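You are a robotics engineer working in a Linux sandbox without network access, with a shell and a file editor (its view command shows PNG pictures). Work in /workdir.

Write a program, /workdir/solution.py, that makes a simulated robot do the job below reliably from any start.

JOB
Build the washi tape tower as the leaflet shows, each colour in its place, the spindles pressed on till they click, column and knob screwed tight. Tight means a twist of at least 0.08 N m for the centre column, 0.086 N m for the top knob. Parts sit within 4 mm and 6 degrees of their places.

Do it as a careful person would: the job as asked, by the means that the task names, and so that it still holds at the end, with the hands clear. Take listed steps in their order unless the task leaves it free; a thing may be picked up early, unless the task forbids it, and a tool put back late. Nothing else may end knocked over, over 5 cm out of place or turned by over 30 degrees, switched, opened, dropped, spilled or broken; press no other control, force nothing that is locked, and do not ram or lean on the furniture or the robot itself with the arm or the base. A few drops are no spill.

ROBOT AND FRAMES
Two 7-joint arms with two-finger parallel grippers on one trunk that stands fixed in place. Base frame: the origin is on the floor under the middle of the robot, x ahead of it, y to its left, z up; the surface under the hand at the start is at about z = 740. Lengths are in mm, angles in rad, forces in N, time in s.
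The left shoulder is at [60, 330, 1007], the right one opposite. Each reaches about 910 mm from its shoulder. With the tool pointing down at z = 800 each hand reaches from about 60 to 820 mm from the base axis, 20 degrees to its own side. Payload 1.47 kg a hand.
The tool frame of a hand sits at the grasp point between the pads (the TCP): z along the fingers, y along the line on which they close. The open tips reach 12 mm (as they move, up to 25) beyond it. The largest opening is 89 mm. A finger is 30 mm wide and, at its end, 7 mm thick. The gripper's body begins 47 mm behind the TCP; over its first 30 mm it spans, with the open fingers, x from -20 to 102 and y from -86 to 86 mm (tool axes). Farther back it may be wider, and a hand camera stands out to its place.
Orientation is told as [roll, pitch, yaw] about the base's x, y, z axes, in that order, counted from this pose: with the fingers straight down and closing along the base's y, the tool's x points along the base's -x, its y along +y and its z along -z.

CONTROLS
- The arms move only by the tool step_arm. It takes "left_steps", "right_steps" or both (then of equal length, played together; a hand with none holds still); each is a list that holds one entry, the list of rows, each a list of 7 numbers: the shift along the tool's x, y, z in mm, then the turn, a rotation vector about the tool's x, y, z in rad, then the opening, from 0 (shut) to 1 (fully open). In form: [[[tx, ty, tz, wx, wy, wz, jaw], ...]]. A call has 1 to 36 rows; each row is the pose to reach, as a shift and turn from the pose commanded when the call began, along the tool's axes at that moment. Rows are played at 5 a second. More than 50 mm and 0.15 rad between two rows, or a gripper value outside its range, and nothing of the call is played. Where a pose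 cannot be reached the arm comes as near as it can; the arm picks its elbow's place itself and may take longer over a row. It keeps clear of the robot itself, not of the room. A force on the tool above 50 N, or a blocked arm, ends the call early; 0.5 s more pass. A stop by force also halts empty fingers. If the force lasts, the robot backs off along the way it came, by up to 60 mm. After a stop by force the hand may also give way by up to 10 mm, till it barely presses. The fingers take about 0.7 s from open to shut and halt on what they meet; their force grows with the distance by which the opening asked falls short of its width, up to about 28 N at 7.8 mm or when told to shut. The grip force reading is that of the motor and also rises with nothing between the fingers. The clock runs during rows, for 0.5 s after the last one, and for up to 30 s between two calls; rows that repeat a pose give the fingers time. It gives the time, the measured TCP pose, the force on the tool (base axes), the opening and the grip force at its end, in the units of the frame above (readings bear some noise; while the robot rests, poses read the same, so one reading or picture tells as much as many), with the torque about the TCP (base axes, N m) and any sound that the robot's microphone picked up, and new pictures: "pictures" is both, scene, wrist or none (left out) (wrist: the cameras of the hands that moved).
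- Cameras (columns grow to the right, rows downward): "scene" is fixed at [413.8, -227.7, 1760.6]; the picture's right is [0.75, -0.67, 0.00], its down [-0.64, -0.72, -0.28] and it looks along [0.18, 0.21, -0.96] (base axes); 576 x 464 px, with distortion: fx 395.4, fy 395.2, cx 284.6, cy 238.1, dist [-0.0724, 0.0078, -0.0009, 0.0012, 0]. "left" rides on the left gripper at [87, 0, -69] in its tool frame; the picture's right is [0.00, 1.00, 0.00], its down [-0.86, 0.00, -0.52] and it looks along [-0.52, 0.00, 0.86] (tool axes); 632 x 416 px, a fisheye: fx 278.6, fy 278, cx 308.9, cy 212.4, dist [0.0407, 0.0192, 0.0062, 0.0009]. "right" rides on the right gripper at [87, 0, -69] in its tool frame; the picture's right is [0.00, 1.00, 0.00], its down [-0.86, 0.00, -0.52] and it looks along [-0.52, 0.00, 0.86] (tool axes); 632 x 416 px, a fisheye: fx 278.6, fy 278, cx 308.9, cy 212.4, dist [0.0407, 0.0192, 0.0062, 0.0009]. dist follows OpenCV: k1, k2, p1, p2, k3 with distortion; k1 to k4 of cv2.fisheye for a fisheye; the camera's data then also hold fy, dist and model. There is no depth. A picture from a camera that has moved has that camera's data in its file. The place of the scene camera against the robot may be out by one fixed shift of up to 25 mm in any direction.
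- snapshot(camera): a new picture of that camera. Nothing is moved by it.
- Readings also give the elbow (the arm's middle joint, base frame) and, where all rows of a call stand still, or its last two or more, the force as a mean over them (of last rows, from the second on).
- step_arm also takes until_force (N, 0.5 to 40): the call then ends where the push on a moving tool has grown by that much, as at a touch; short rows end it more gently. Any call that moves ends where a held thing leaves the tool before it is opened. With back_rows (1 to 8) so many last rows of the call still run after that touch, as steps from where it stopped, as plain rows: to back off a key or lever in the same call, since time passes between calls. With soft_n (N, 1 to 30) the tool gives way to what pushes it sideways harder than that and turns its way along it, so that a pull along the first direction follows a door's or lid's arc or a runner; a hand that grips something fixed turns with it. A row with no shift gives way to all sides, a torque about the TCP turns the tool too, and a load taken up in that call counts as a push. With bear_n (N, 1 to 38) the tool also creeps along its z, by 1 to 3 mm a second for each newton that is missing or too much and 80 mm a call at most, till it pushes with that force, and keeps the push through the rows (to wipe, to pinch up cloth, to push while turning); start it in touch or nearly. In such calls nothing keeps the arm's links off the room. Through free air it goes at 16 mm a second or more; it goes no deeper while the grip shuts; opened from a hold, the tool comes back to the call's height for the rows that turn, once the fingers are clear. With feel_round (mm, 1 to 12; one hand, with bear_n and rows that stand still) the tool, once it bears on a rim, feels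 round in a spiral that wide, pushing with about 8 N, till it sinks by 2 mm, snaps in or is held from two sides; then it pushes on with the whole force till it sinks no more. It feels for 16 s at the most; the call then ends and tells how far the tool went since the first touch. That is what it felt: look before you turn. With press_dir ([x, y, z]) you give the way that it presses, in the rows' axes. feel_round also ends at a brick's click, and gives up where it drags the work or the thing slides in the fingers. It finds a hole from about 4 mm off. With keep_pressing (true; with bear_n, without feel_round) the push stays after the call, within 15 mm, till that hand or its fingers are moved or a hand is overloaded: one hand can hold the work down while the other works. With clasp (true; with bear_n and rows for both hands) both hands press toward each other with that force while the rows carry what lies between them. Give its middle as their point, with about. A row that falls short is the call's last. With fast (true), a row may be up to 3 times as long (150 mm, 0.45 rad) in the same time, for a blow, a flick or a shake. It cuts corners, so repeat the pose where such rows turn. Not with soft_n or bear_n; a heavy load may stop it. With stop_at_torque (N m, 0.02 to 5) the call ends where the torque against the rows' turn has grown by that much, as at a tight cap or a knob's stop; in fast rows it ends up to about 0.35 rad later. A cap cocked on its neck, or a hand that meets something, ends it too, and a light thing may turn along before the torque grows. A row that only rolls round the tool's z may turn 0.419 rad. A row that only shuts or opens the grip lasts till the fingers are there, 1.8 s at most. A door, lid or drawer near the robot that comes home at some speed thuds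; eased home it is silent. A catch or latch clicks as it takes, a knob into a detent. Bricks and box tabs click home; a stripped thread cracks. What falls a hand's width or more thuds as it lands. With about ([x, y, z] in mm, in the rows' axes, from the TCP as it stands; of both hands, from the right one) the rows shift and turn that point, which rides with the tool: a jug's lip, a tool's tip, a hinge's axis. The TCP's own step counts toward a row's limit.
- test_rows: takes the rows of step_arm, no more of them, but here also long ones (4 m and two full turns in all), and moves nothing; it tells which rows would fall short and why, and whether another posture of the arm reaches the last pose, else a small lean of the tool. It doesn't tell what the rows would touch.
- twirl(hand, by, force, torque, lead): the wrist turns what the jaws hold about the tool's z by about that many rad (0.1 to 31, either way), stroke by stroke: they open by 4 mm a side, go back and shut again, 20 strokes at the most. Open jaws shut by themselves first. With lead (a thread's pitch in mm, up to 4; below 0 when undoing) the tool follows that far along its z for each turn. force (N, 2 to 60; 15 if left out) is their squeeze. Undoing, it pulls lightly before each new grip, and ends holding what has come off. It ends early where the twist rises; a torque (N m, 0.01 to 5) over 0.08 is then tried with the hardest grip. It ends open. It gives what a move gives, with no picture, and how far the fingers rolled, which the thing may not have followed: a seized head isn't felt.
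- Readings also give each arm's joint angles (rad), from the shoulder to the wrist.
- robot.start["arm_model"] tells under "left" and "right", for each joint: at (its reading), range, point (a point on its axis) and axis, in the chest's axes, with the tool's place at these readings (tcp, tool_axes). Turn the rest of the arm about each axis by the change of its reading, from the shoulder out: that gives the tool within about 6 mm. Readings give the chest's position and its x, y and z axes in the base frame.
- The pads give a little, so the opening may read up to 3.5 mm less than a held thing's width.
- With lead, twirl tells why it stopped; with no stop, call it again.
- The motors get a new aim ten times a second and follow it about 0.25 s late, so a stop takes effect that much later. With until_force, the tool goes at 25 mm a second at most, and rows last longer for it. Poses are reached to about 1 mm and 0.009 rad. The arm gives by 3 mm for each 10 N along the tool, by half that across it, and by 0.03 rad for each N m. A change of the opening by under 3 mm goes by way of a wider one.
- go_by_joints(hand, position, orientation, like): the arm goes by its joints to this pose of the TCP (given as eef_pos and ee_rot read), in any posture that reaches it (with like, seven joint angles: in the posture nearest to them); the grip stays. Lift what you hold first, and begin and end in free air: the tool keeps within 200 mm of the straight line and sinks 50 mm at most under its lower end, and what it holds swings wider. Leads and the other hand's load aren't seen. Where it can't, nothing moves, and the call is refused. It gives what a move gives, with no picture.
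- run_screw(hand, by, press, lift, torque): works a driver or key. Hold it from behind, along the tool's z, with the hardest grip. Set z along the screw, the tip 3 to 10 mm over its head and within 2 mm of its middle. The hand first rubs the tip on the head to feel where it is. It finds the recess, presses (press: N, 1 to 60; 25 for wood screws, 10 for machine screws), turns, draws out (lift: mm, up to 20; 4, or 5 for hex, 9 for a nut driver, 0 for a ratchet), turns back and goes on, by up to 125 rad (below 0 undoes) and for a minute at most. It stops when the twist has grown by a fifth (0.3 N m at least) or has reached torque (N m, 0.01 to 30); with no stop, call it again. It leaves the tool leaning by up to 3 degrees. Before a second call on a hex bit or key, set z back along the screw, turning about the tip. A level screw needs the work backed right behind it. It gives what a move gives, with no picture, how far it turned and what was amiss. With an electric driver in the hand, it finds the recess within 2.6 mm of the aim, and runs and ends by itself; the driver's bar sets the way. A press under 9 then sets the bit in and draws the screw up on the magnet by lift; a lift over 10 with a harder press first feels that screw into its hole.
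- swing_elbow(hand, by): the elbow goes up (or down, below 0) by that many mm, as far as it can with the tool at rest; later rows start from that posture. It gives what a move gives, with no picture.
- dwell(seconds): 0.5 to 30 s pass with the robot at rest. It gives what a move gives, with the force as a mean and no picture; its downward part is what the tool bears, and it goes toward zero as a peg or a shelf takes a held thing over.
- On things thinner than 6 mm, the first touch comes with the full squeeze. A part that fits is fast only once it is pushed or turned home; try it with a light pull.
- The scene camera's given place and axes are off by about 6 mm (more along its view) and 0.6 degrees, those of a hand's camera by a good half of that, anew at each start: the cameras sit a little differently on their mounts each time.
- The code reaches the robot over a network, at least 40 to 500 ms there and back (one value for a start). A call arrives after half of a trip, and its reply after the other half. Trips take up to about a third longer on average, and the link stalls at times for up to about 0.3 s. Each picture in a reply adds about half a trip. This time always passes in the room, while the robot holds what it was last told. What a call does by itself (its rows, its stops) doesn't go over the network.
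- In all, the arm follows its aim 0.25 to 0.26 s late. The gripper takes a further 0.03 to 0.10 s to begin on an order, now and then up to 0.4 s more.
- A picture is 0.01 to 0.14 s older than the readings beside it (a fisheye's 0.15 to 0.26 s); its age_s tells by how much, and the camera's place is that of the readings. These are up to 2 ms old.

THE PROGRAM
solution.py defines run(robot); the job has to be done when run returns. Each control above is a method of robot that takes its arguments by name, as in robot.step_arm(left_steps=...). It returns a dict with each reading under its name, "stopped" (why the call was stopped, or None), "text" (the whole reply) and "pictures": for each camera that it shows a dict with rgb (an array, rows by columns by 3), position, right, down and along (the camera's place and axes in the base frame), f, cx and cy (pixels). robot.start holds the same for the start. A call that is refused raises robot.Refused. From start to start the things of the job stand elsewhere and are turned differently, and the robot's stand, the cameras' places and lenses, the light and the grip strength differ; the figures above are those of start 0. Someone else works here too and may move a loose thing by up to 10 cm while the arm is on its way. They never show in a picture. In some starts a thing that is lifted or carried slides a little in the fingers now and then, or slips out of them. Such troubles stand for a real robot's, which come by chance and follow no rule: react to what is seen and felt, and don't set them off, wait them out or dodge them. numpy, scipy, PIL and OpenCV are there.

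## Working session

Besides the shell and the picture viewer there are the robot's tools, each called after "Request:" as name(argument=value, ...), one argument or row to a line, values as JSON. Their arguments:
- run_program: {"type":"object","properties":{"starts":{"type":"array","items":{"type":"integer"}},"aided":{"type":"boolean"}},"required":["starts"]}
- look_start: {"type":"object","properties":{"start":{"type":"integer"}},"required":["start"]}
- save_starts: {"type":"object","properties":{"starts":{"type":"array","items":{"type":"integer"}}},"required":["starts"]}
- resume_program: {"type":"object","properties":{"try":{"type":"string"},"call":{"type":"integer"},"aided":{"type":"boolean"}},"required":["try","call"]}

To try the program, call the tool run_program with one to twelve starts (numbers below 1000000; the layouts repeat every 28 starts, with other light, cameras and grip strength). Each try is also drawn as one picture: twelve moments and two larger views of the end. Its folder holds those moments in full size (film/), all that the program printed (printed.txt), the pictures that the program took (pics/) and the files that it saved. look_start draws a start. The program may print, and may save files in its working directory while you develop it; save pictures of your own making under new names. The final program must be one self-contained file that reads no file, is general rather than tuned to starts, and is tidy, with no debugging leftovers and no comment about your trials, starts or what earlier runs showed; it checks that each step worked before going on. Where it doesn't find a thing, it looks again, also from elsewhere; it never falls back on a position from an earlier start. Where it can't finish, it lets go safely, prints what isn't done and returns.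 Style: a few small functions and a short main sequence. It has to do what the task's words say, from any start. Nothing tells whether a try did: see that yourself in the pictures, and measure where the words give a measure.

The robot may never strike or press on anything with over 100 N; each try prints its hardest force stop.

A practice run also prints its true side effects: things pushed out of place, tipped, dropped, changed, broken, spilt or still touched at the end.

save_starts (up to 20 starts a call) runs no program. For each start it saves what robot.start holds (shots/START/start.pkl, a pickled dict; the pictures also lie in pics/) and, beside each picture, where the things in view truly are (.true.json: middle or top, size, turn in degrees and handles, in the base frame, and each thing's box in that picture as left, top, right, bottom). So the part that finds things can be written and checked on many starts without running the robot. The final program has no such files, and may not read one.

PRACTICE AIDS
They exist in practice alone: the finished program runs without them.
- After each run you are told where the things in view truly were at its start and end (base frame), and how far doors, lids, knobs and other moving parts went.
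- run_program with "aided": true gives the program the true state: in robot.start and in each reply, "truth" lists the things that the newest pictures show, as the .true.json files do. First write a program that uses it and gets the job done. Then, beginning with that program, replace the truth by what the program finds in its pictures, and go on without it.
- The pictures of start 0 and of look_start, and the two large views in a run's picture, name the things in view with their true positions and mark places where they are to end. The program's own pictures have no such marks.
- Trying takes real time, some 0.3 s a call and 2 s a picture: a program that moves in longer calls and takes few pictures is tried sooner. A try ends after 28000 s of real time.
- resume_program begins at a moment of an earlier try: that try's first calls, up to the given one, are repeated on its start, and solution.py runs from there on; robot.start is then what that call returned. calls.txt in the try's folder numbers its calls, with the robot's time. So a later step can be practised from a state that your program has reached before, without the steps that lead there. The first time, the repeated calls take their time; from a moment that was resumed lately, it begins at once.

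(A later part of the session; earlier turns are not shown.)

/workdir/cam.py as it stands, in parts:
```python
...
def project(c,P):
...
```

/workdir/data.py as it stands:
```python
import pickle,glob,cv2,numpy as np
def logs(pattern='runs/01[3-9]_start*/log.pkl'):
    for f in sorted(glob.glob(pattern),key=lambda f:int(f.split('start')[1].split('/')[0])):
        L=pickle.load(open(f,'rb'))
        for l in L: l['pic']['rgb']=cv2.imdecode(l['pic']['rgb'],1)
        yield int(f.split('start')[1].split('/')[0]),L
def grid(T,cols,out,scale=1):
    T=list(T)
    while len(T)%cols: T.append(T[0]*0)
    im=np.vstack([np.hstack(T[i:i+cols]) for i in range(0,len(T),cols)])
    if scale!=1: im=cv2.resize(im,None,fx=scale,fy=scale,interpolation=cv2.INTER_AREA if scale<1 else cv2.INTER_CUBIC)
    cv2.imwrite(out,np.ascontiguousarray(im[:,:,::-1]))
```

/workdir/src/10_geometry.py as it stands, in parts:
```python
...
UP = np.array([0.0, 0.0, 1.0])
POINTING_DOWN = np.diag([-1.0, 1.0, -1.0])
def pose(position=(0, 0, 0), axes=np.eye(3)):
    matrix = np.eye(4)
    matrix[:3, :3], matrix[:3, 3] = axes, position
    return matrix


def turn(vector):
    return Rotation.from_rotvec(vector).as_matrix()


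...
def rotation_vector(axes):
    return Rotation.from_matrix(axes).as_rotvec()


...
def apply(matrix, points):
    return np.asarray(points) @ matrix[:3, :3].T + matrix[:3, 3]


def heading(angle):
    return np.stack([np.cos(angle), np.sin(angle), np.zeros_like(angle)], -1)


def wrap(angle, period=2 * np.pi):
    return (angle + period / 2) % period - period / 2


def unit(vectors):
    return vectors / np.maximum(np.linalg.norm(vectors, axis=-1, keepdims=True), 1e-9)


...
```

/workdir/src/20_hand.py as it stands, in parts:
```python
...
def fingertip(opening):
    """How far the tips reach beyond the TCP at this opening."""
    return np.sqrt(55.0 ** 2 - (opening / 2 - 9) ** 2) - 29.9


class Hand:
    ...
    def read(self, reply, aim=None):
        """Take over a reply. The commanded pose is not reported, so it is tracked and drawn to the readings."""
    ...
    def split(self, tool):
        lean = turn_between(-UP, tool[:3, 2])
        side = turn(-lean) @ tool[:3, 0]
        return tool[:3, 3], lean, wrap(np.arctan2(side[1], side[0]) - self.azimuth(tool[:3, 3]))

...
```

Request:
run_program(
  starts=[0],
  aided=true,
)

```text
start 0: the program ran to its end; ended at 44 s after 13 calls; force stops 0; side effects: none; picture: runs/017_start0/film.png
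truly, at the start (base frame, mm): tower base middle [632.0, -39.0, 767.0], turned -90.0 degrees; new washi roll middle [476.0, -11.0, 756.0], turned 125.0 degrees; new washi roll middle [602.0, 324.0, 747.0], turned -80.0 degrees; new washi roll middle [852.0, 208.0, 747.0], turned -13.0 degrees; new washi roll middle [767.0, 18.0, 756.0], turned -138.0 degrees; new washi roll middle [374.0, 214.0, 747.0], turned 173.0 degrees; new washi roll middle [723.0, 216.0, 756.0], turned -168.0 degrees; new washi roll middle [655.0, 230.0, 756.0], turned 111.0 degrees; new washi roll middle [519.0, 319.0, 747.0], turned 178.0 degrees; new washi roll middle [626.0, 158.0, 756.0], turned 138.0 degrees; three-armed crown middle [704.0, -211.0, 753.0], turned 31.0 degrees; brass collar middle [546.0, -278.0, 753.0], turned -79.0 degrees; centre column middle [476.0, -210.0, 790.0], turned -157.0 degrees; tape spindle middle [412.0, -152.0, 774.0], turned 66.0 degrees; tape spindle middle [482.0, -258.0, 782.0], turned 83.0 degrees; tape spindle middle [494.0, 81.0, 782.0], turned -2.0 degrees
truly, at the end (base frame, mm): tower base middle [632.0, -39.0, 767.0], turned -90.0 degrees; new washi roll middle [476.0, -11.0, 756.0], turned 125.0 degrees; new washi roll middle [602.0, 324.0, 747.0], turned -80.0 degrees; new washi roll middle [852.0, 208.0, 747.0], turned -13.0 degrees; new washi roll middle [767.0, 18.0, 756.0], turned -138.0 degrees; new washi roll middle [374.0, 214.0, 747.0], turned 173.0 degrees; new washi roll middle [723.0, 216.0, 756.0], turned -168.0 degrees; new washi roll middle [655.0, 230.0, 756.0], turned 111.0 degrees; new washi roll middle [519.0, 319.0, 747.0], turned 178.0 degrees; new washi roll middle [626.0, 158.0, 756.0], turned 138.0 degrees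; three-armed crown middle [704.0, -211.0, 753.0], turned 31.0 degrees; brass collar middle [546.0, -278.0, 753.0], turned -79.0 degrees; centre column middle [476.0, -210.0, 790.0], turned -157.0 degrees; tape spindle middle [412.0, -152.0, 774.0], turned 66.0 degrees; tape spindle middle [482.0, -258.0, 782.0], turned 83.0 degrees; tape spindle middle [494.0, 81.0, 782.0], turned -2.0 degrees
gbj [ 480. -340. 1000.] 0.0 dt 3.5 err [ 0.1 -0.2  0. ] [-0.02 -0.37 -0.    2.39 -0.    0.87  0.  ] [3.5, -331.0, 1301.5] None True
time_s: 3.5
left_eef_pos: [409.0, 216.7, 1034.3]
left_ee_rot: [0.0, 0.0, 0.0]
left_force: [0.4, 1.4, 0.8]
left_moment: [-0.04, -0.03, -0.02]
left_width: 88.7
left_grasp_force: 0.1
left_joint angles: [0.656, -0.398, -0.288, 2.222, -0.113, 1.306, -2.721]
left_elbow: [16.3, 383.2, 1295.7]
right_eef_pos: [480.1, -340.2, 1000.0]
right_ee_rot: [0.002, 0.251, 3.117]
right_force: [0.3, 0.1, 0.5]
right_moment: [0.0, 0.03, 0.02]
right_width: 88.8
right_grasp_force: 0.1
right_joint angles: [-0.016, -0.37, -0.005, 2.391, -0.005, 0.869, 0.005]
right_elbow: [3.5, -331.0, 1301.5]
chest position: [-0.1, -0.1, 1007.0]
chest axes: [[1.0, 0.0, 0.0], [0.0, 1.0, 0.0], [0.0, 0.0, 1.0]]
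mv  [ 690. -330.  980.] dt 1.7 err [ 1.1 -0.3 -2.2] [-0.    0.23  0.    1.92  0.01  0.5  -0.02] [176.4, -329.8, 1279.2]
mv  [400. -90. 980.] dt 3.3 err [-0.8  2.  -1.3] [ 0.33 -0.2   0.27  2.21  0.05  1.11 -0.03] [47.4, -317.8, 1303.6]
gbj [400. -90. 980.] 2.8 dt 4.6 err [0.  0.8 0.2] [ 0.86 -0.19 -0.23  2.2  -0.04  1.13 -2.76] [67.6, -339.4, 1306.0] None True
mv  [620.   0. 930.] dt 1.7 err [-1.7 -0.5  2.5] [ 0.72  0.68 -0.28  1.21  0.18  1.28 -2.9 ] [239.3, -196.0, 1203.5]
gbj [620.   0. 930.] -2.8 dt 6.9 err [ 0.  -0.1  0.1] [ 0.93  0.77 -0.65  1.18  0.44  1.34  2.58] [225.4, -162.2, 1187.8] None True
mv  [ 350. -400.  930.] dt 2.9 err [0.4 2.1 1.6] [ 0.05 -0.59 -0.26  2.66 -0.16  1.06  2.95] [-60.2, -351.6, 1279.7]
gbj [ 450. -300.  950.] 1.0 dt 6.0 err [-0.5  0.   0.5] [ 0.45 -0.11 -0.76  2.3   0.72  1.28 -1.71] [81.9, -357.9, 1302.4] None True
gbj [ 450. -300.  950.] 1.0 dt 2.3 err [-0.2 -0.4  0.1] [ 0.73  0.   -0.26  2.2  -0.7   1.42 -0.32] [109.1, -304.3, 1302.5] None True
gbj [ 450. -300.  950.] 1.0 dt 1.7 err [-0.1  0.4  0.5] [-0.06  0.44  0.14  1.57  0.    1.93 -0.99] [231.2, -331.9, 1251.7] None True
gbj [ 450. -300.  950.] 1.0 dt 2.9 err [-0.1 -0.5  0.1] [-0.02 -0.55 -0.14  2.92 -1.14 -0.04 -0.09] [-50.0, -335.9, 1285.0] None True
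gbj [ 330. -330. 1000.] -0.0 dt 2.3 err [ 0.1 -0.4  0. ] [ 0.02 -0.73 -0.01  2.56 -0.01  1.31  0.01] [-100.0, -335.2, 1260.7] None True
gbj [ 480.  340. 1000.] 0.0 dt 43.6 err [-0.4  0.3 -0.4] [ 0.   -0.37 -0.03  2.39 -0.01  0.87  0.01] [1.4, 333.0, 1297.9] None True
```

```bash
cd /workdir
python -c "
from data import *
T=[]
for s,L in logs():
    S=[l for l in L if l['tag']=='survey']
    T.append(S[3]['pic']['rgb'][::-1,::-1]) if s%2 else T.append(S[6]['pic']['rgb'][::-1,::-1])
grid(T[:12],3,'view/a.png',0.9)
"
```

```text
(no output)
```

View /workdir/view/a.png

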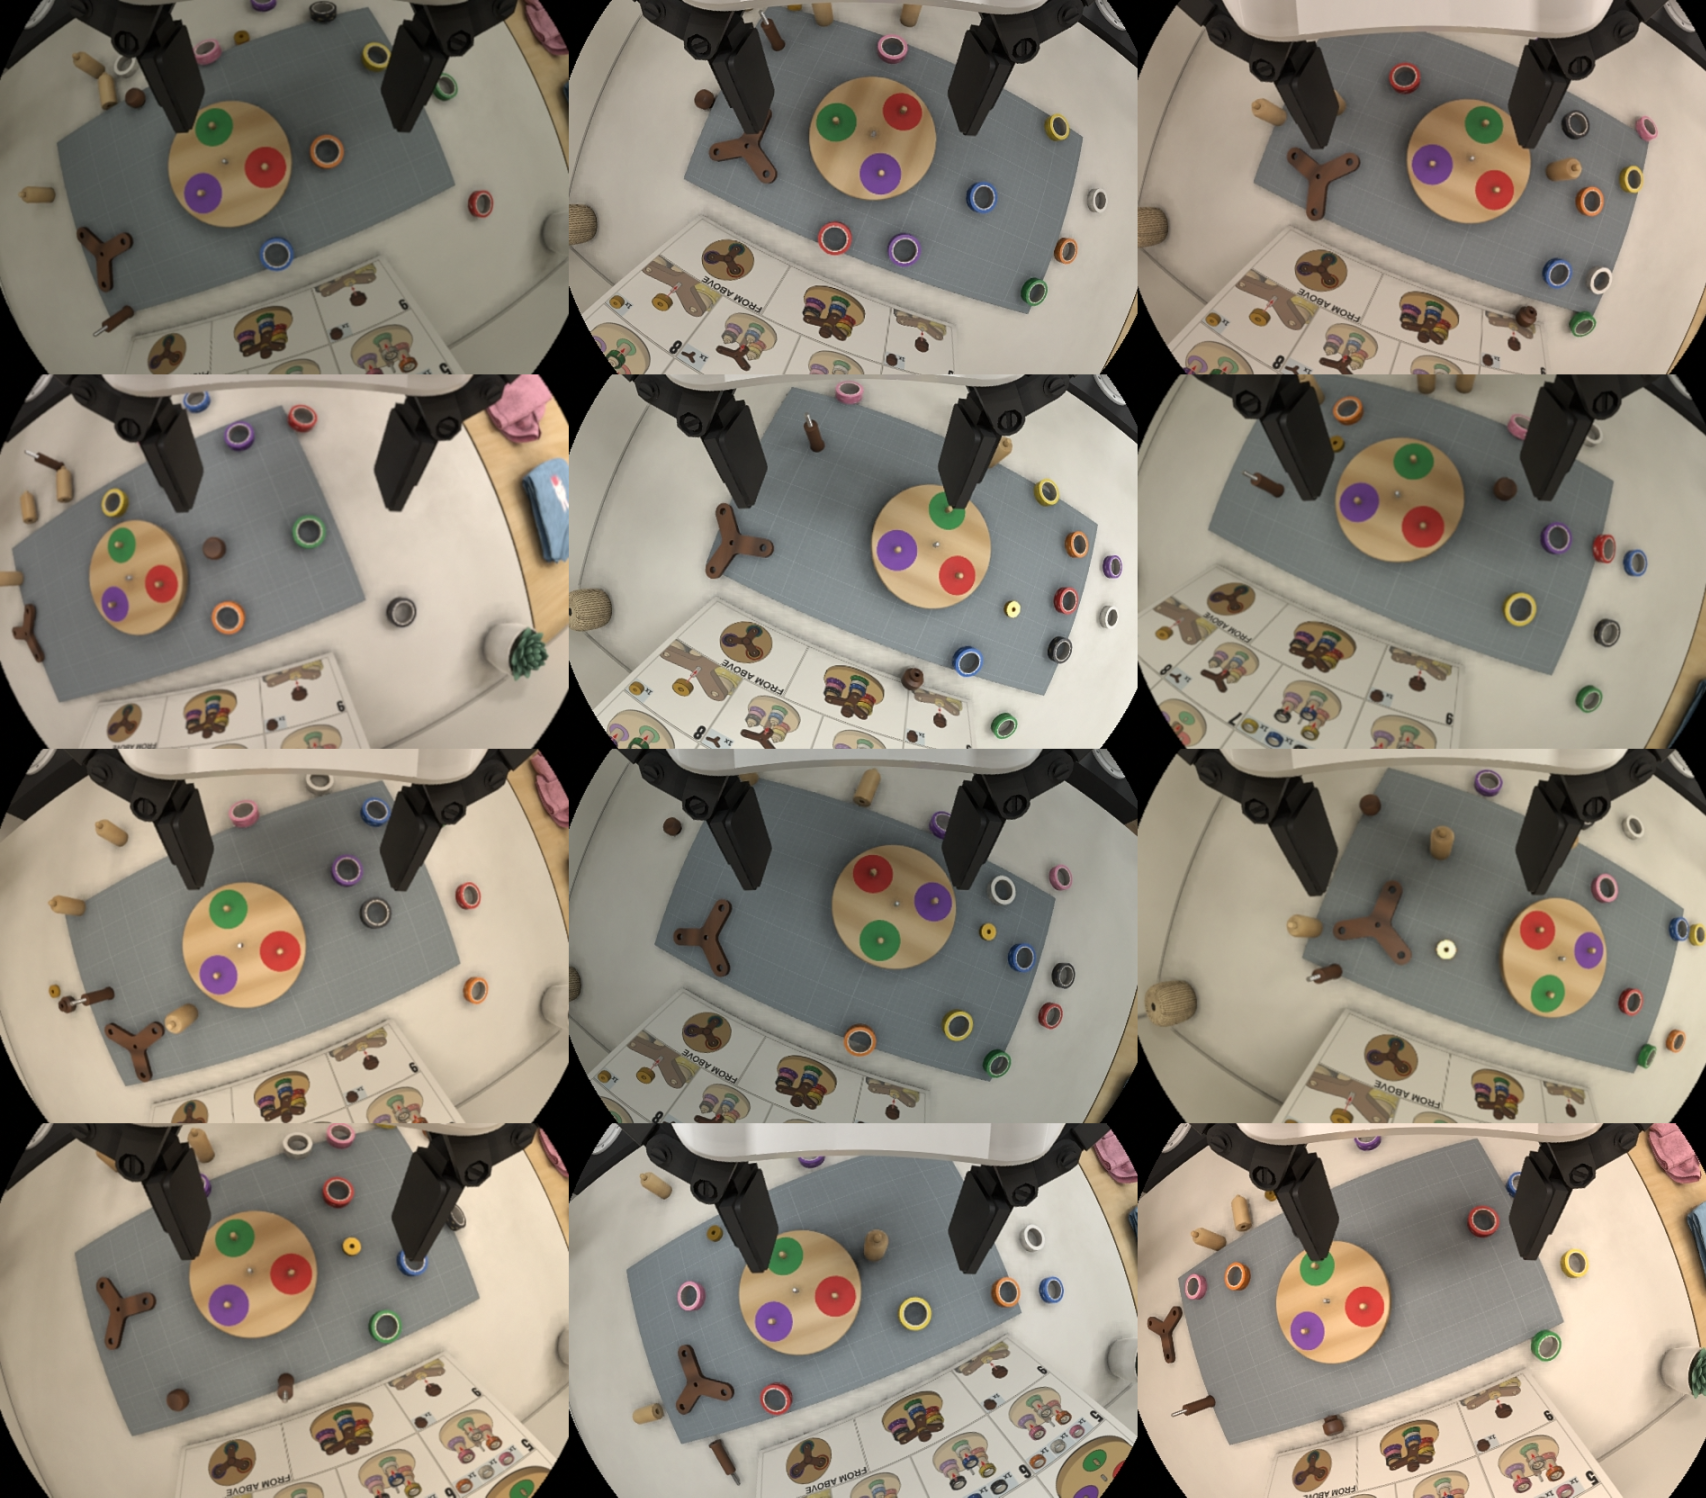

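```bash
cd /workdir && cat > zoom.py <<'E'
import numpy as np,cv2
from cam import project
def zoom(pic,P,half=45,n=280):
    """pinhole view centred on P, 'half' mm to each side, world up = up"""
    P=np.array(P,float); d=P-pic['position']; d/=np.linalg.norm(d)
    r=np.cross(d,[0,0,1.]); r/=np.linalg.norm(r); u=np.cross(d,r)
    s=np.linspace(-half,half,n)
    uv=project(pic,P+s[None,:,None]*r+s[:,None,None]*u).astype(np.float32)
    im=cv2.remap(pic['rgb'],uv[...,0],uv[...,1],cv2.INTER_CUBIC)
    return np.clip(im*(235/max(np.percentile(im,98),120)),0,255).astype(np.uint8)
E
python -c "
from data import *
from zoom import *
K={6:(811,57,755),4:(830,130,755),9:(667,-339,755),23:(792,-105,755),1:(479,-94,762),2:(655,-349,753),5:(643,-12,762),8:(566,-13,762)}
rows={k:[] for k in ('spindle','column','collar','crown','knob','roll')}
for s,L in logs():
    for l in L:
        if not l['tag'].startswith('close'): continue
        k=[k for k in rows if k in l['tag']][0]
        if k=='knob':
            if s in K and np.linalg.norm(l['tool'][:2,3]-K[s][:2])<90: rows[k].append(zoom(l['pic'],K[s],28))
            continue
        t=[t for t in l['truth'] if t['name']==l['tag'][6:]]
        if not t: continue
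        z=l['tool'][:3,2]
        t=min(t,key=lambda t:np.linalg.norm(np.cross(np.array(t['centre'])-l['tool'][:3,3],z)))
        rows[k].append((t['tilt'],zoom(l['pic'],t['centre'],dict(spindle=42,column=48,collar=20,crown=70,roll=30)[k])))
T=[]
for k,v in rows.items():
    if k!='knob':
        v=sorted(v,key=lambda x:-x[0]); v=[x[1] for x in v[:3]+v[-3:]]
    T+=(v+[v[0]*0]*6)[:6]
grid(T,6,'view/a.png')
"
```

```text
(no output)
```

View /workdir/view/a.png

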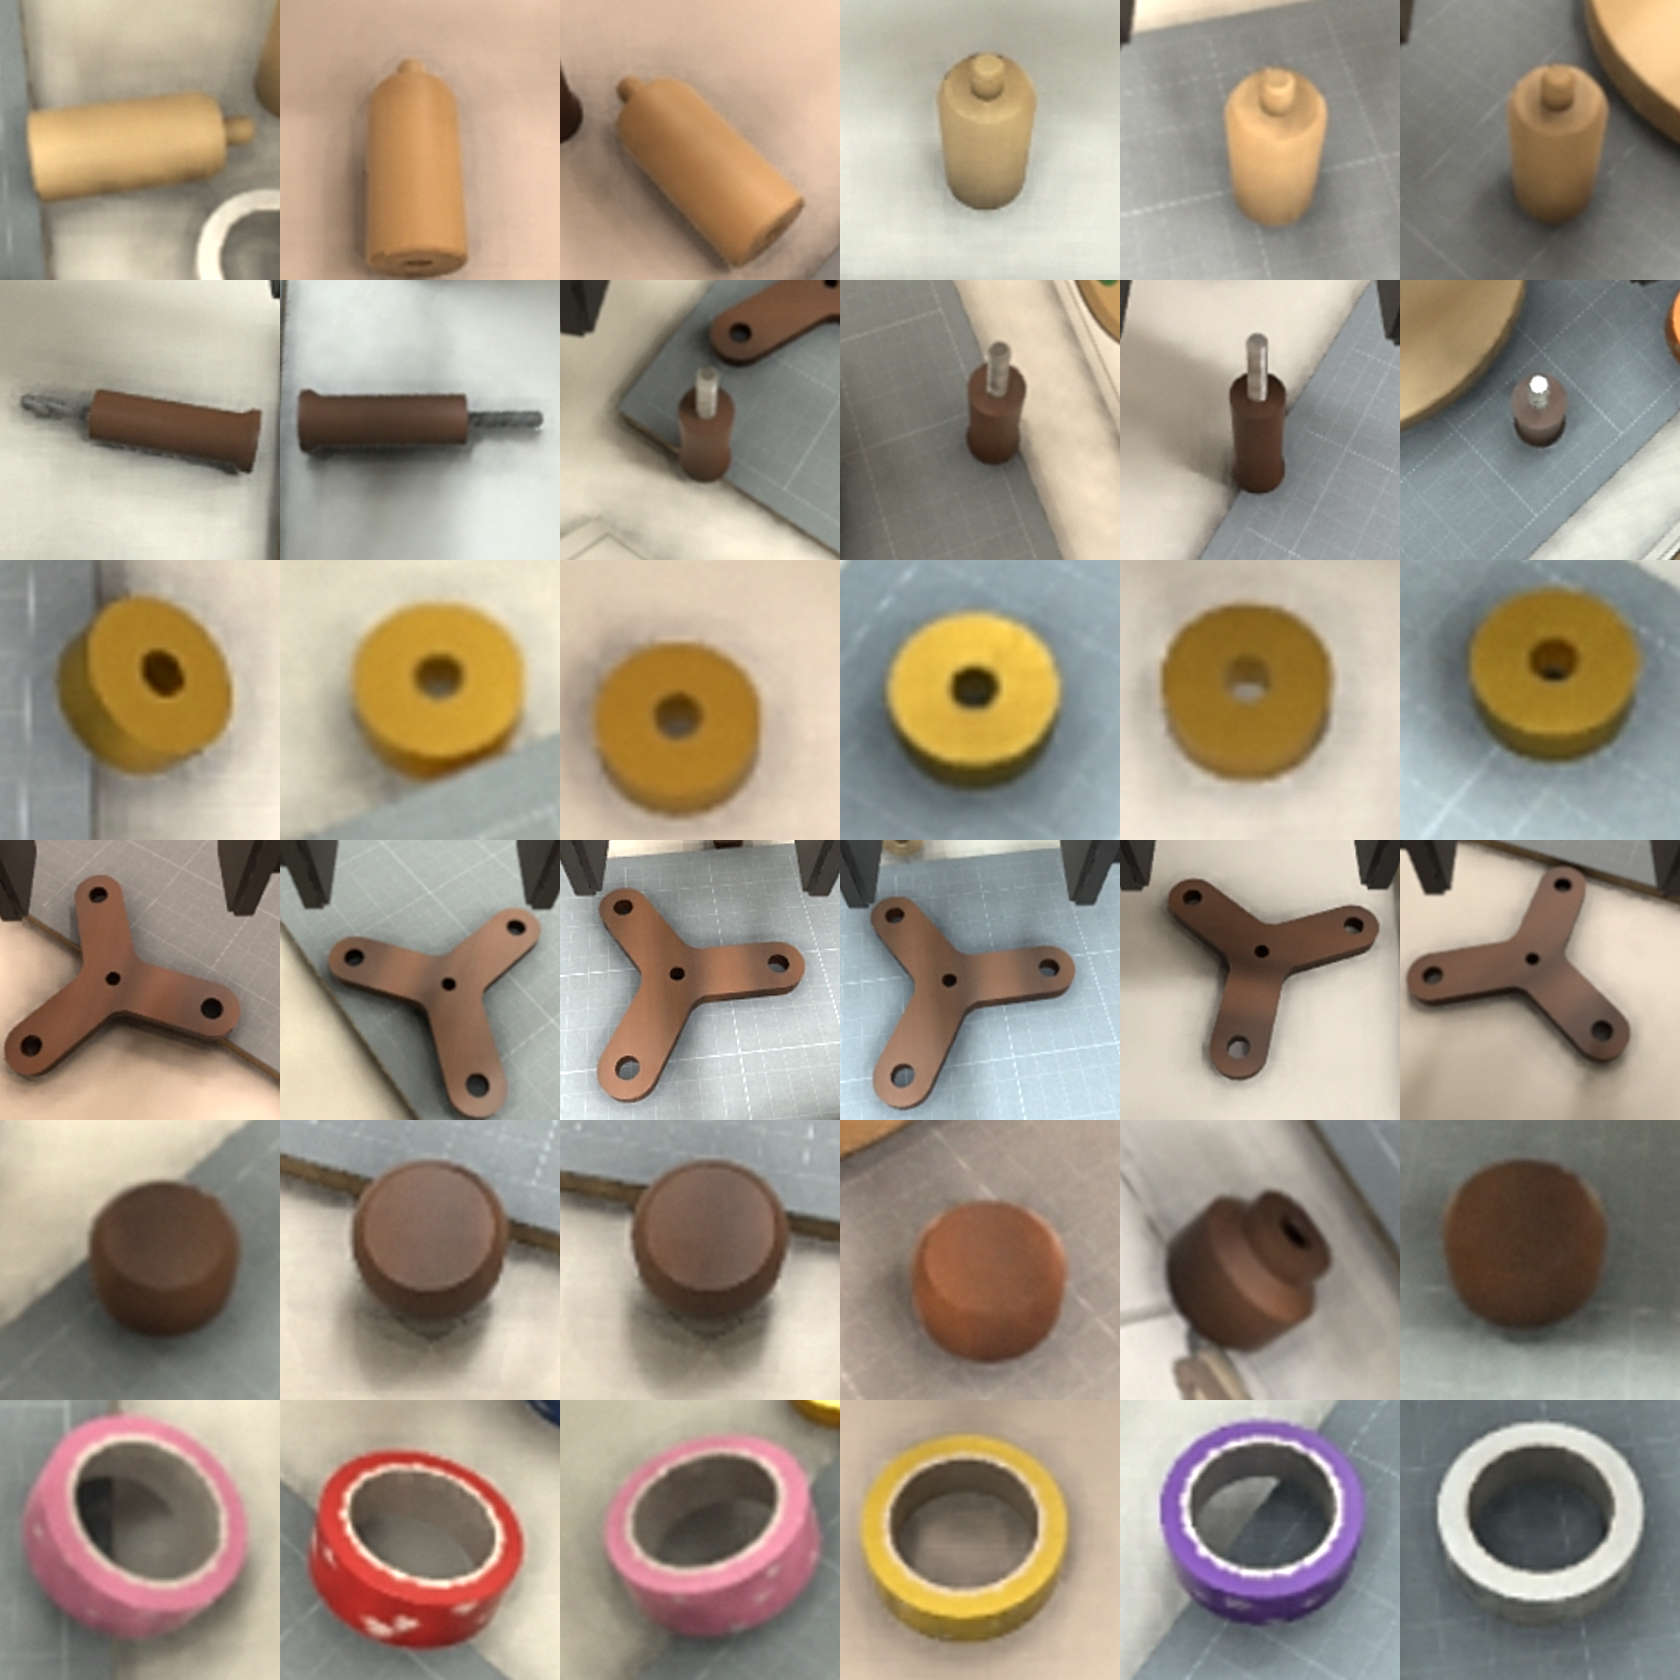

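```bash
cd /workdir && cat > src/15_shapes.py <<'E'
# ---------------------------------------------------------------- shapes

THIRDS = np.arange(3) * 2 * np.pi / 3
PEG_CIRCLE = 50.0


def ring(count):
    return heading(np.arange(count) * 2 * np.pi / count)


def subdivided(corners, spacing):
    corners = np.asarray(corners, float)
    pieces = [np.linspace(a, b, int(np.linalg.norm(b - a) / spacing) + 1, endpoint=False)
              for a, b in zip(corners, corners[1:])]
    return np.vstack(pieces + [corners[-1:]])


class Shape:
    """A profile of (radius, height) corners swept round the z axis, or round three arms.

    Edges are rows of (point, direction, normal of one face, normal of the other face, length, sharpness).
    Marks are circles (x, y, height, radius) that show on an upper face.
    """

    def __init__(self, profile, around=36, arms=0.0, marks=()):
        self.radius, self.height = np.max(profile, axis=0)
        self.arms, self.middle = arms, UP * self.height / 2
        self.section = np.zeros((400, 400), np.uint8)
        cv2.fillPoly(self.section, [np.int32(np.multiply(profile, 4))], 1)
        self.section = cv2.erode(self.section, np.ones((5, 5), np.uint8))
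        self.section[:2] = 0
        spine, outward = self.three_arms() if arms else (np.zeros((around, 3)), ring(around))
        steps = subdivided(profile, 4.0)
        grid = spine + steps[:, None, :1] * outward + steps[:, None, 1:] * UP
        rise, sweep = np.diff(grid, axis=0), np.roll(grid, -1, axis=1) - grid
        along = np.broadcast_to(np.cross(UP, outward), rise.shape)
        normals = unit(np.cross(along, rise))
        self.skin, self.normals = (grid[:-1] + rise / 2).reshape(-1, 3), normals.reshape(-1, 3)
        self.corners = grid.reshape(-1, 3)
        self.edges = np.vstack([
            self.edge_rows(grid[1:-1], along[1:], normals[:-1], normals[1:], sweep[1:-1]),
            self.edge_rows(grid[:-1] + rise / 2, rise, normals, np.roll(normals, -1, axis=1), rise * (not arms))]
            + [self.mark(*mark) for mark in marks])

    def three_arms(self):
        side = np.linspace(0.6 * self.radius, self.arms, 12)
        spine = np.r_[side, [self.arms] * 11, side[::-1]]
        angle = np.r_[[-1] * 11, np.linspace(-1, 1, 13), [1] * 11] * np.pi / 2
        return (np.vstack([spine[:, None] * heading(arm) for arm in THIRDS]),
                np.vstack([heading(arm + angle) for arm in THIRDS]))

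    @staticmethod
    def edge_rows(point, direction, first, second, span):
        rows = np.concatenate([point, unit(direction), first, second, np.linalg.norm(span, axis=-1, keepdims=True),
                               np.sum(first * second, -1, keepdims=True) < 0.5], -1).reshape(-1, 14)
        return rows[rows[:, 12] > 0.1]

    def mark(self, x, y, height, radius):
        outward = ring(int(12 + radius))
        rows = self.edge_rows([x, y, height] + radius * outward, np.cross(UP, outward), 0 * outward + UP,
                              0 * outward + UP, outward * radius * 2 * np.pi / len(outward))
        rows[:, 13] = 1
        return rows

    def contains(self, points):
        x, y, z = np.moveaxis(points, -1, 0)
        radius = np.hypot(x, y)
        if self.arms:
            angle = wrap(np.arctan2(y, x), THIRDS[1])
            radius = np.hypot(np.maximum(radius * np.cos(angle) - self.arms, 0), radius * np.sin(angle))
        return self.section[np.clip(4 * z, 0, 399).astype(int), np.minimum(4 * radius, 399).astype(int)] > 0

    def outline(self, eye):
        """The edges that face an eye at this place."""
        sight = eye - self.edges[:, :3]
        first, second = (np.einsum("ij,ij->i", sight, self.edges[:, k:k + 3]) > 0 for k in (6, 9))
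        return self.edges[(first != second) | (first & (self.edges[:, 13] > 0))]


BASE_HEIGHT = 24.0
BASE = Shape([(70, 0), (82, 0), (82, BASE_HEIGHT), (0, BASE_HEIGHT)], around=120,
             marks=[(*PEG_CIRCLE * heading(angle)[:2], BASE_HEIGHT, 25) for angle in THIRDS])
PEG = Shape([(5, 0), (5, 10), (3.5, 12), (0, 12)], around=16)
COLUMN = Shape([(0, 0), (11, 0), (11, 3), (9, 7), (9, 56), (3, 56), (3, 83), (0, 83)], around=24)
SPINDLE = Shape([(0, 0), (14, 0), (14, 52), (11.5, 56), (4.5, 56), (4.5, 65), (3.3, 67), (0, 67)])
ROLL = Shape([(15, 7), (15, 0), (22, 0), (22, 15), (15, 15), (15, 7)])
CROWN = Shape([(0, 0), (13, 0), (13, 9), (0, 9)], arms=PEG_CIRCLE,
              marks=[(0, 0, 9, 3.75)] + [(*PEG_CIRCLE * heading(angle)[:2], 9, 5) for angle in THIRDS])
COLLAR = Shape([(3.5, 4), (3.5, 0), (12, 0), (12, 9), (3.5, 9), (3.5, 4)])
KNOB = Shape([(0, 12), (3.3, 12), (3.3, 0), (10, 0), (10, 6), (15, 10), (15, 20), (11.5, 26), (0, 26)])


def unhidden(points, eye, pieces):
    """Which points no piece (shape, pose) hides from the eye."""
    sight = unit(eye - points)[:, None] * (np.arange(1.3, 8.5, 0.3) ** 2)[:, None] + points[:, None]
    return ~np.any([shape.contains(apply(np.linalg.inv(place), sight)).any(axis=1) for shape, place in pieces], 0)


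def box_points(xs, ys, zs, spacing):
    axes = [np.linspace(a, b, int(abs(b - a) / spacing) + 2) for a, b in (xs, ys, zs)]
    grid = np.stack(np.meshgrid(*axes, indexing="ij"), -1)
    shell = np.ones(grid.shape[:3], bool)
    shell[1:-1, 1:-1, 1:-1] = False
    return grid[shell]


def fingertip(opening):
    """How far the tips reach beyond the TCP at this opening."""
    return np.sqrt(55.0 ** 2 - (opening / 2 - 9) ** 2) - 29.9


def finger_points(opening, spacing):
    pad, tip = opening / 2, fingertip(opening)
    boxes = [((-15, 15), (pad, pad + 7), (tip - 10, tip)), ((-16, 16), (pad, pad + 14), (tip - 45, tip - 10)),
             ((-17, 17), (pad, pad + 27), (tip - 58, tip - 45)), ((-20, 20), (pad / 2, pad + 41), (-80, tip - 58))]
    points = np.vstack([box_points(*box, spacing) for box in boxes])
    return np.vstack([points, points * [1, -1, 1]])


GRIPPER_BODY = np.vstack([box_points((-30, 30), (-52, 52), (-80, -47), 8), box_points((-57, 42), (-52, 52), (-150, -78), 12),
                          box_points((78, 114), (-16, 16), (-100, -62), 8), box_points((42, 100), (-20, 20), (-150, -85), 12)])
E
cat > src/30_view.py <<'E'
# ---------------------------------------------------------------- pictures

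def sample(image, pixels):
    pixels = np.float32(pixels)
    flat = pixels.reshape(-1, pixels.shape[-2], 2)
    return cv2.remap(image, flat, None, cv2.INTER_LINEAR).reshape(*pixels.shape[:-1], -1)


class View:
    """One picture of a hand camera, with the pose and the opening of that hand."""

    def __init__(self, picture, tool, opening, hand):
        self.lens, self.tool, self.hand = picture, tool, hand
        axes = np.column_stack([picture[name] for name in ("right", "down", "along")])
        self.reported = pose(picture["position"], turn(rotation_vector(axes)))
        self.rgb = cv2.GaussianBlur(np.float32(picture["rgb"]), (0, 0), 0.6)
        self.free = self.free_depth(opening)

    @property
    def camera(self):
        return self.reported @ self.hand.mount

    @property
    def eye(self):
        return self.camera[:3, 3]

    def pixels(self, points, camera=None):
        camera = self.camera if camera is None else camera
        local = (points - camera[:3, 3]) @ camera[:3, :3]
        side = np.hypot(local[..., 0], local[..., 1]) + 1e-9
        angle = np.arctan2(side, local[..., 2])
        scale = angle * np.polyval([*self.lens["dist"][::-1], 1], angle ** 2) / side
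        return local[..., :2] * scale[..., None] * [self.lens["f"], self.lens["fy"]] + [self.lens["cx"], self.lens["cy"]]

    def free_depth(self, opening):
        """For each pixel, how far the camera sees before its own gripper is in the way."""
        height, width = self.rgb.shape[:2]
        depth = np.full((height, width), 5000, np.float32)
        points = apply(self.tool, finger_points(opening, 1.2))
        u, v = np.rint(self.pixels(points)).astype(int).T
        inside = (u >= 0) & (u < width) & (v >= 0) & (v < height)
        np.minimum.at(depth, (v[inside], u[inside]), np.linalg.norm(points - self.eye, axis=1)[inside])
        v, u = np.ogrid[:height, :width]
        depth[(np.hypot(u - self.lens["cx"], v - self.lens["cy"]) > 1.1 * self.lens["f"]) | (v > 0.9 * height) | (v < 2)] = 0
        return cv2.erode(depth, np.ones((7, 7), np.uint8))

    def sees(self, points):
        return np.linalg.norm(points - self.eye, axis=-1) < sample(self.free, self.pixels(points))[..., 0]

    def outline(self, pieces, hiders=()):
        """Visible edges of the pieces, as points, directions and lengths."""
        found = []
        for shape, place in pieces:
            edges = shape.outline(apply(np.linalg.inv(place), self.eye))
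            found.append(np.column_stack([apply(place, edges[:, :3]), edges[:, 3:6] @ place[:3, :3].T, edges[:, 12]]))
        found = np.vstack(found)
        found = found[self.sees(found[:, :3]) & unhidden(found[:, :3], self.eye, [*pieces, *hiders])]
        return found[:, :3], found[:, 3:6], found[:, 6]

    def match(self, points, directions, reach):
        """The picture's edge next to each model edge: its pixel, its normal and its contrast."""
        start = self.pixels(points)
        normal = unit(self.pixels(points + 0.2 * directions) - start)[:, ::-1] * [1, -1]
        steps = np.arange(-reach - 1, reach + 1.1, 0.5)
        line = sample(self.rgb, start[:, None] + steps[:, None] * normal[:, None])
        slope = np.linalg.norm(line[:, 2:] - line[:, :-2], axis=2)
        before, here, after = slope[:, :-2], slope[:, 1:-1], slope[:, 2:]
        contrast = here / (line[:, 2:-2].mean(axis=2) + 25) * (here >= before) * (here > after)
        best = np.arange(len(points)), np.argmax(np.minimum(contrast, 0.25) / (1 + (steps[2:-2] / reach) ** 2), axis=1)
        fraction = (after - before)[best] / np.maximum(2 * (2 * here - before - after)[best], 1e-6)
        offset = steps[2:-2][best[1]] + 0.5 * np.clip(fraction, -1, 1)
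        return start + offset[:, None] * normal, normal, contrast[best]


def nudge(change):
    return pose(change[:3], turn(change[3:6]))


def align(pieces, views, motion, spread, reaches=(4, 3, 2, 2), hiders=(), mount=lambda change: np.eye(4)):
    """Find the change that lays the pieces' edges on those in the pictures.

    motion(change) moves the pieces and mount(change) the cameras; spread is how large each change may be.
    Returns the change and the share of the outline that the pictures bear out.
    """
    change, support = np.zeros(len(spread)), 0.0
    for reach in reaches:
        matches, now = [], motion(change)
        for view in views:
            seen = view.camera @ np.linalg.inv(view.camera @ mount(change)) @ now
            points, directions, lengths = view.outline([(shape, seen @ place) for shape, place in pieces], hiders)
            if len(points) > 8:
                pixel, normal, contrast = view.match(points, directions, reach)
                matches.append((view, view.camera, apply(np.linalg.inv(seen), points), pixel, normal,
                                np.minimum(contrast / 0.12, 1), lengths))
        if not matches:
            return change, 0.0

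        def misfit(trial):
            moved, shift = motion(trial), mount(trial)
            return np.concatenate([np.sum((view.pixels(apply(moved, points), camera @ shift) - pixel) * normal, axis=1)
                                   for view, camera, points, pixel, normal, _, _ in matches])

        strength, length = (np.concatenate([match[k] for match in matches]) for k in (5, 6))
        error, step = misfit(change), np.zeros(len(spread))
        slopes = np.column_stack([misfit(change + 1e-3 * row) - error for row in np.diag(spread)]) * 1e3
        for _ in range(4):
            weight = strength / (1 + ((error + slopes @ step) / (0.25 * reach)) ** 2) ** 2
            step = -np.linalg.solve(slopes.T @ (weight[:, None] * slopes) + np.eye(len(spread)),
                                    slopes.T @ (weight * error) + change / spread)
        change = change + step * spread
        support = np.average(strength * np.exp(-((error + slopes @ step) / 0.8) ** 2), weights=length)
    return change, support


def refined(shape, place, views, spread, axes=np.eye(3), **options):
    """The pose of one shape that fits the pictures; it shifts along and turns about these axes."""
    frame = pose(apply(place, shape.middle), axes)
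    back = np.linalg.inv(frame)
    change, support = align([(shape, place)], views, lambda change: frame @ nudge(change) @ back, spread, **options)
    return frame @ nudge(change) @ back @ place, support
E
python - <<'E'
import re
s=open('/workdir/src/20_hand.py').read()
s=re.sub(r'def fingertip.*?29\.9\n\n\n','',s,flags=re.S)
open('/workdir/src/20_hand.py','w').write(s)
E
cat > build.sh <<'E'
#!/bin/bash
cd /workdir
python - <<'P'
import glob
open('lib.py','w').write('\n\n\n'.join(open(f).read().strip('\n') for f in sorted(glob.glob('src/*.py')))+'\n')
P
E
chmod +x build.sh; ./build.sh
cat > dev.py <<'E'
from lib import *
import lib, pickle, glob, time
from data import logs, grid
class FakeHand:
    def __init__(s,side): s.mount=np.eye(4); s.side=side; s.white=None
def views_of(L):
    H={s:FakeHand(s) for s in('left','right')}
    for l in L: l['view']=View(l['pic'],l['tool'],l['width'],H[l['side']])
    return H
def truth_of(L):
    T={}
    for l in L:
        for t in l['truth']: T[(t['name'],*t['centre'])]=t
    out=[]
    for t in T.values():
        if not any(o['name']==t['name'] and np.linalg.norm(np.subtract(o['centre'],t['centre']))<6 for o in out): out.append(t)
    return out
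def overlay(view,pieces,half,n=280,hiders=(),centre=None):
    P=apply(pieces[0][1],pieces[0][0].middle) if centre is None else centre; d=unit(P-view.eye); r=unit(np.cross(d,UP)); u=np.cross(d,r)
    s=np.linspace(-half,half,n)
    im=cv2.remap(view.lens['rgb'],np.float32(view.pixels(P+s[None,:,None]*r+s[:,None,None]*u)),None,cv2.INTER_CUBIC)
    im=np.clip(im*(235/max(np.percentile(im,98),120)),0,255).astype(np.uint8)
    p,_,_=view.outline(pieces,hiders); q=p-view.eye; q=q*(np.linalg.norm(P-view.eye)/(q@d))[:,None]
    for a,b in zip(q@r,q@u): cv2.circle(im,(int(round((a+half)/2/half*(n-1))),int(round((b+half)/2/half*(n-1)))),1,(0,255,255),-1)
    return im
def label(im,t):
    im=np.ascontiguousarray(im)
    for i,x in enumerate(t.split('\n')): cv2.putText(im,x,(3,13+14*i),0,0.45,(255,0,0),1)
    return im
E
python -c "
from dev import *
T=[]
for s,L in logs('runs/014_start[125]/log.pkl'):
    views_of(L)
    for l in (L[0],L[3],L[16]):
        v=l['view']; im=l['pic']['rgb'].copy(); m=v.free<4000; im[m]=im[m]*0.7+[0,0,70]; T.append(im[::-1,::-1])
grid(T,3,'view/a.png',0.8)
print(L[16]['truth'][:3])
"
```

```text
[{'name': 'tower base', 'centre': [632.0, -139.0, 767.0], 'size': [164.0, 164.0, 36.0], 'yaw': -90.0, 'tilt': 0, 'foot_top_z': [749.0, 784.0]}, {'name': 'new washi roll', 'centre': [500.0, 175.0, 752.0], 'size': [44.0, 44.0, 15.0], 'yaw': -30.0, 'tilt': 13, 'foot_top_z': [738.0, 767.0]}, {'name': 'new washi roll', 'centre': [732.0, -27.0, 756.0], 'size': [44.0, 44.0, 15.0], 'yaw': 90.0, 'tilt': 0, 'foot_top_z': [749.0, 764.0]}]
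```

View /workdir/view/a.png

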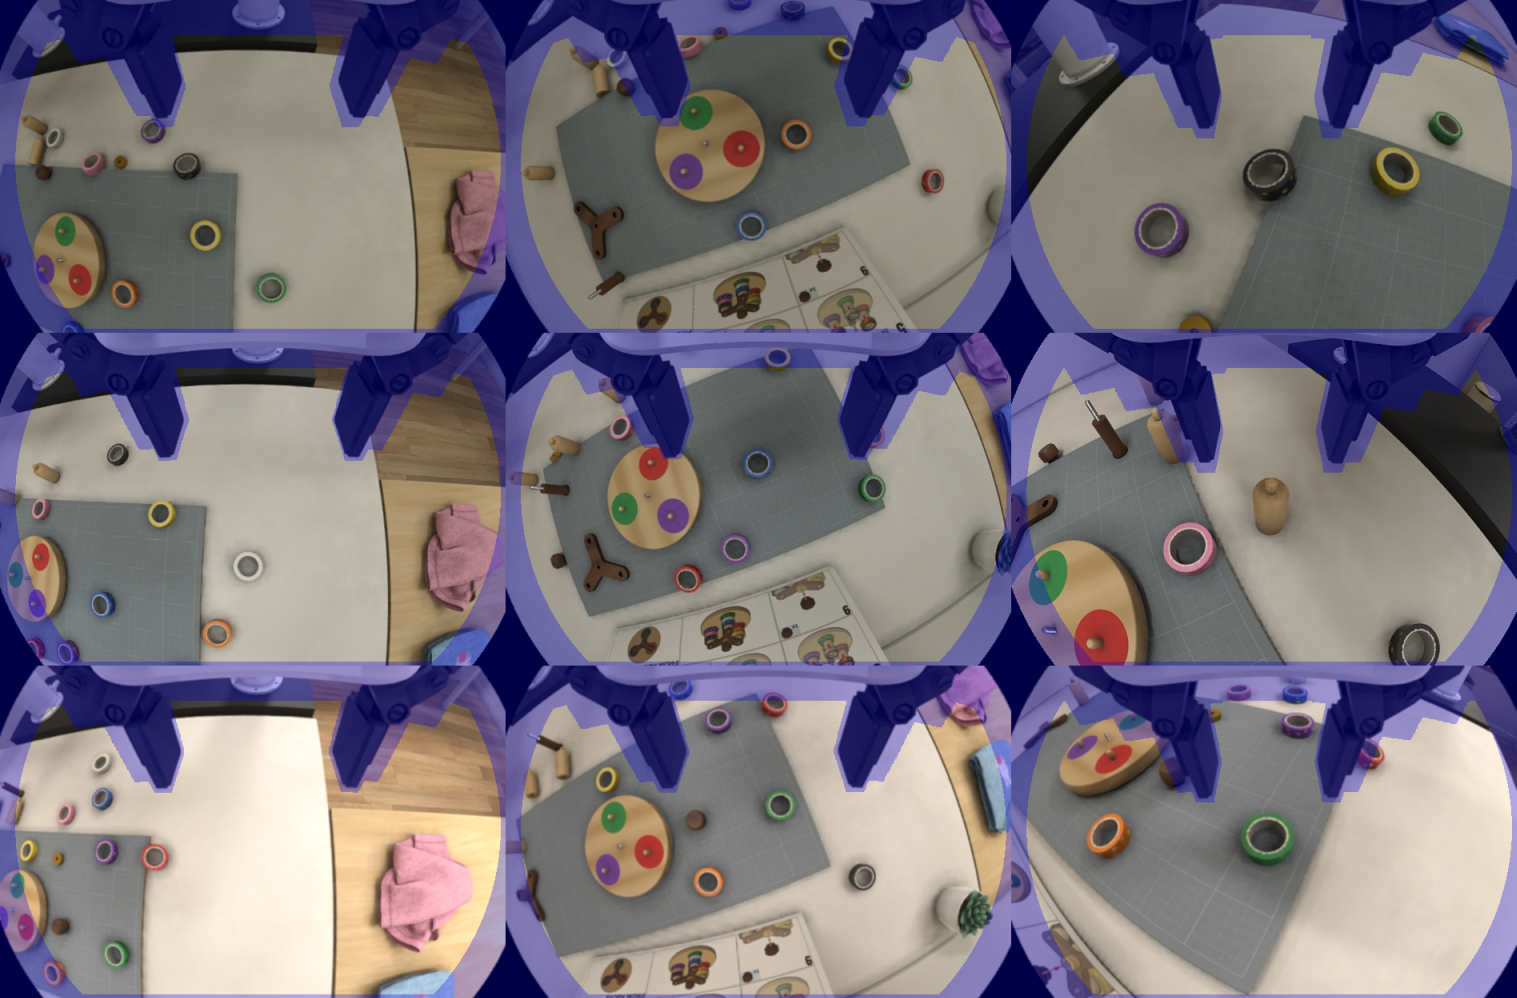

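```bash
cd /workdir && cat > t_calib.py <<'E'
from dev import *
def base_pieces(place): return [(BASE,place)]+[(PEG,place@pose(PEG_CIRCLE*heading(a)+UP*24)) for a in THIRDS]
def calibrate(hand,views,place,zs=3.0):
    spread=np.r_[5,5,zs,1e-4,1e-4,0.1, 4,4,4,0.01,0.01,0.01]
    back=np.linalg.inv(place)
    c,sup=align(base_pieces(place),views,lambda c:place@nudge(c)@back,spread,reaches=(10,8,5,3,2,2),mount=lambda c:nudge(c[6:]))
    hand.mount=hand.mount@nudge(c[6:])
    return place@nudge(c),sup
def load(pattern='runs/01[34]_start*/log.pkl',show=False):
  for s,L in logs(pattern):
    H=views_of(L); T=truth_of(L); b=[t for t in T if 'base' in t['name']][0]
    p0=pose([*b['centre'][:2],749],turn(UP*np.radians(b['yaw']-90)))
    for side,h in H.items():
        V=[l['view'] for l in L if l['side']==side and l['tag'] in('survey','calib')]
        t=time.time(); p,sup=calibrate(h,V,p0,3.0 if show else 0.05)
        if show: print(s,side[0],'base err',(p-p0)[:3,3].round(2),'yaw',round(np.degrees(rotation_vector(p[:3,:3]@p0[:3,:3].T)[2]),2),'mount',h.mount[:3,3].round(2),np.degrees(rotation_vector(h.mount[:3,:3])).round(2),'sup',round(sup,2),round(time.time()-t,2))
    yield s,L,H,T,p
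if __name__=='__main__':
    I=[]
    for s,L,H,T,p in load(show=True):
        if s in(1,5,6): I+=[overlay(l['view'],base_pieces(p),95,520) for l in L if l['side']=='right' and l['tag']=='calib']
    grid(I,3,'view/a.png')
E
python t_calib.py
```

```text
1 l base err [ 1.23  0.87 -1.24] yaw -0.16 mount [ 2.01 -2.5   2.37] [-0.32 -0.01  0.23] sup 0.6 0.22
1 r base err [0.32 0.42 0.31] yaw -0.36 mount [ 1.6   2.59 -4.33] [ 0.18 -0.01  0.31] sup 0.6 0.23
2 l base err [ 0.39 -1.41 -2.09] yaw 0.24 mount [ 2.12 -0.36 -3.23] [ 0.01 -0.38  0.34] sup 0.54 0.3
2 r base err [-0.54 -0.29  1.39] yaw -0.35 mount [ 0.86 -0.16 -1.99] [ 0.   -0.1  -0.19] sup 0.54 0.31
4 l base err [ 1.61  0.66 -2.27] yaw -0.19 mount [ 2.61 -5.33 -5.89] [ 0.06 -0.24  0.11] sup 0.53 0.3
4 r base err [ 0.79  0.07 -0.05] yaw -0.99 mount [-3.34  4.32 -5.71] [-0.2   0.26  0.09] sup 0.56 0.32
5 l base err [1.55 1.18 0.32] yaw 0.46 mount [ 0.68  0.44 -3.62] [ 0.22 -0.34  0.18] sup 0.57 0.25
5 r base err [ 1.59 -0.31 -1.65] yaw 0.18 mount [-0.64  3.14  0.63] [-0.11 -0.35  0.21] sup 0.54 0.15
6 l base err [ 1.49  0.59 -1.4 ] yaw 0.41 mount [-1.57  0.26 -2.05] [-0.19 -0.23  0.07] sup 0.58 0.2
6 r base err [ 1.02  0.01 -0.39] yaw -1.08 mount [-5.05 -3.48 -2.18] [-0.48  0.39 -0.36] sup 0.55 0.2
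8 l base err [ 0.19  0.98 -0.35] yaw 0.36 mount [0.46 1.76 2.96] [-0.11 -0.35  0.29] sup 0.5 0.2
8 r base err [0.78 0.45 1.59] yaw -0.0 mount [-1.27 -1.74  7.08] [0.4  0.14 0.18] sup 0.51 0.24
9 l base err [ 0.09  1.11 -0.49] yaw 0.22 mount [ 3.89  1.08 -6.63] [ 0.29 -0.05 -0.17] sup 0.53 0.21
9 r base err [ 0.83  1.35 -1.28] yaw -0.92 mount [1.76 1.38 4.28] [-0.11 -0.09 -0.34] sup 0.55 0.18
10 l base err [2.33 0.07 0.73] yaw 0.14 mount [1.58 1.21 0.85] [ 0.02  0.18 -0.01] sup 0.51 0.21
10 r base err [ 0.53 -0.24 -0.22] yaw 0.97 mount [-1.83  1.12 -3.87] [-0.05 -0.04  0.24] sup 0.53 0.24
12 l base err [-1.14  0.41  0.03] yaw -0.37 mount [6.68 1.   0.95] [-0.16 -0.23 -0.01] sup 0.56 0.23
12 r base err [-0.04  1.29 -1.14] yaw -0.88 mount [-1.15  3.83  1.74] [0.02 0.21 0.2 ] sup 0.57 0.21
19 l base err [ 1.14  0.9  -0.6 ] yaw -0.67 mount [6.07 0.93 4.49] [-0.06  0.02 -0.18] sup 0.59 0.18
19 r base err [ 0.55  0.27 -1.17] yaw -1.03 mount [ 0.64 -0.7  -5.71] [-0.05 -0.04 -0.31] sup 0.58 0.22
21 l base err [ 0.14  0.94 -2.37] yaw -0.83 mount [ 3.4   3.8  -3.28] [-0.38 -0.32 -0.08] sup 0.57 0.24
21 r base err [ 0.31  0.8  -1.41] yaw -1.04 mount [-2.27  0.09 -3.2 ] [-0.22  0.13 -0.06] sup 0.53 0.24
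23 l base err [ 0.18 -1.32 -0.19] yaw 1.22 mount [-1.25 -0.96 -4.1 ] [-0.22 -0.18  0.06] sup 0.61 0.16
23 r base err [-0.62 -0.13  0.45] yaw -0.79 mount [-1.68  0.63 -0.  ] [-0.07 -0.01  0.22] sup 0.56 0.18
24 l base err [ 0.2   0.6  -0.11] yaw -0.18 mount [ 0.47 -1.17 -3.25] [ 0.37  0.22 -0.46] sup 0.51 0.21
24 r base err [ 0.3   1.16 -0.96] yaw -0.42 mount [ 3.46  1.77 -2.4 ] [ 0.17  0.36 -0.32] sup 0.58 0.21
```

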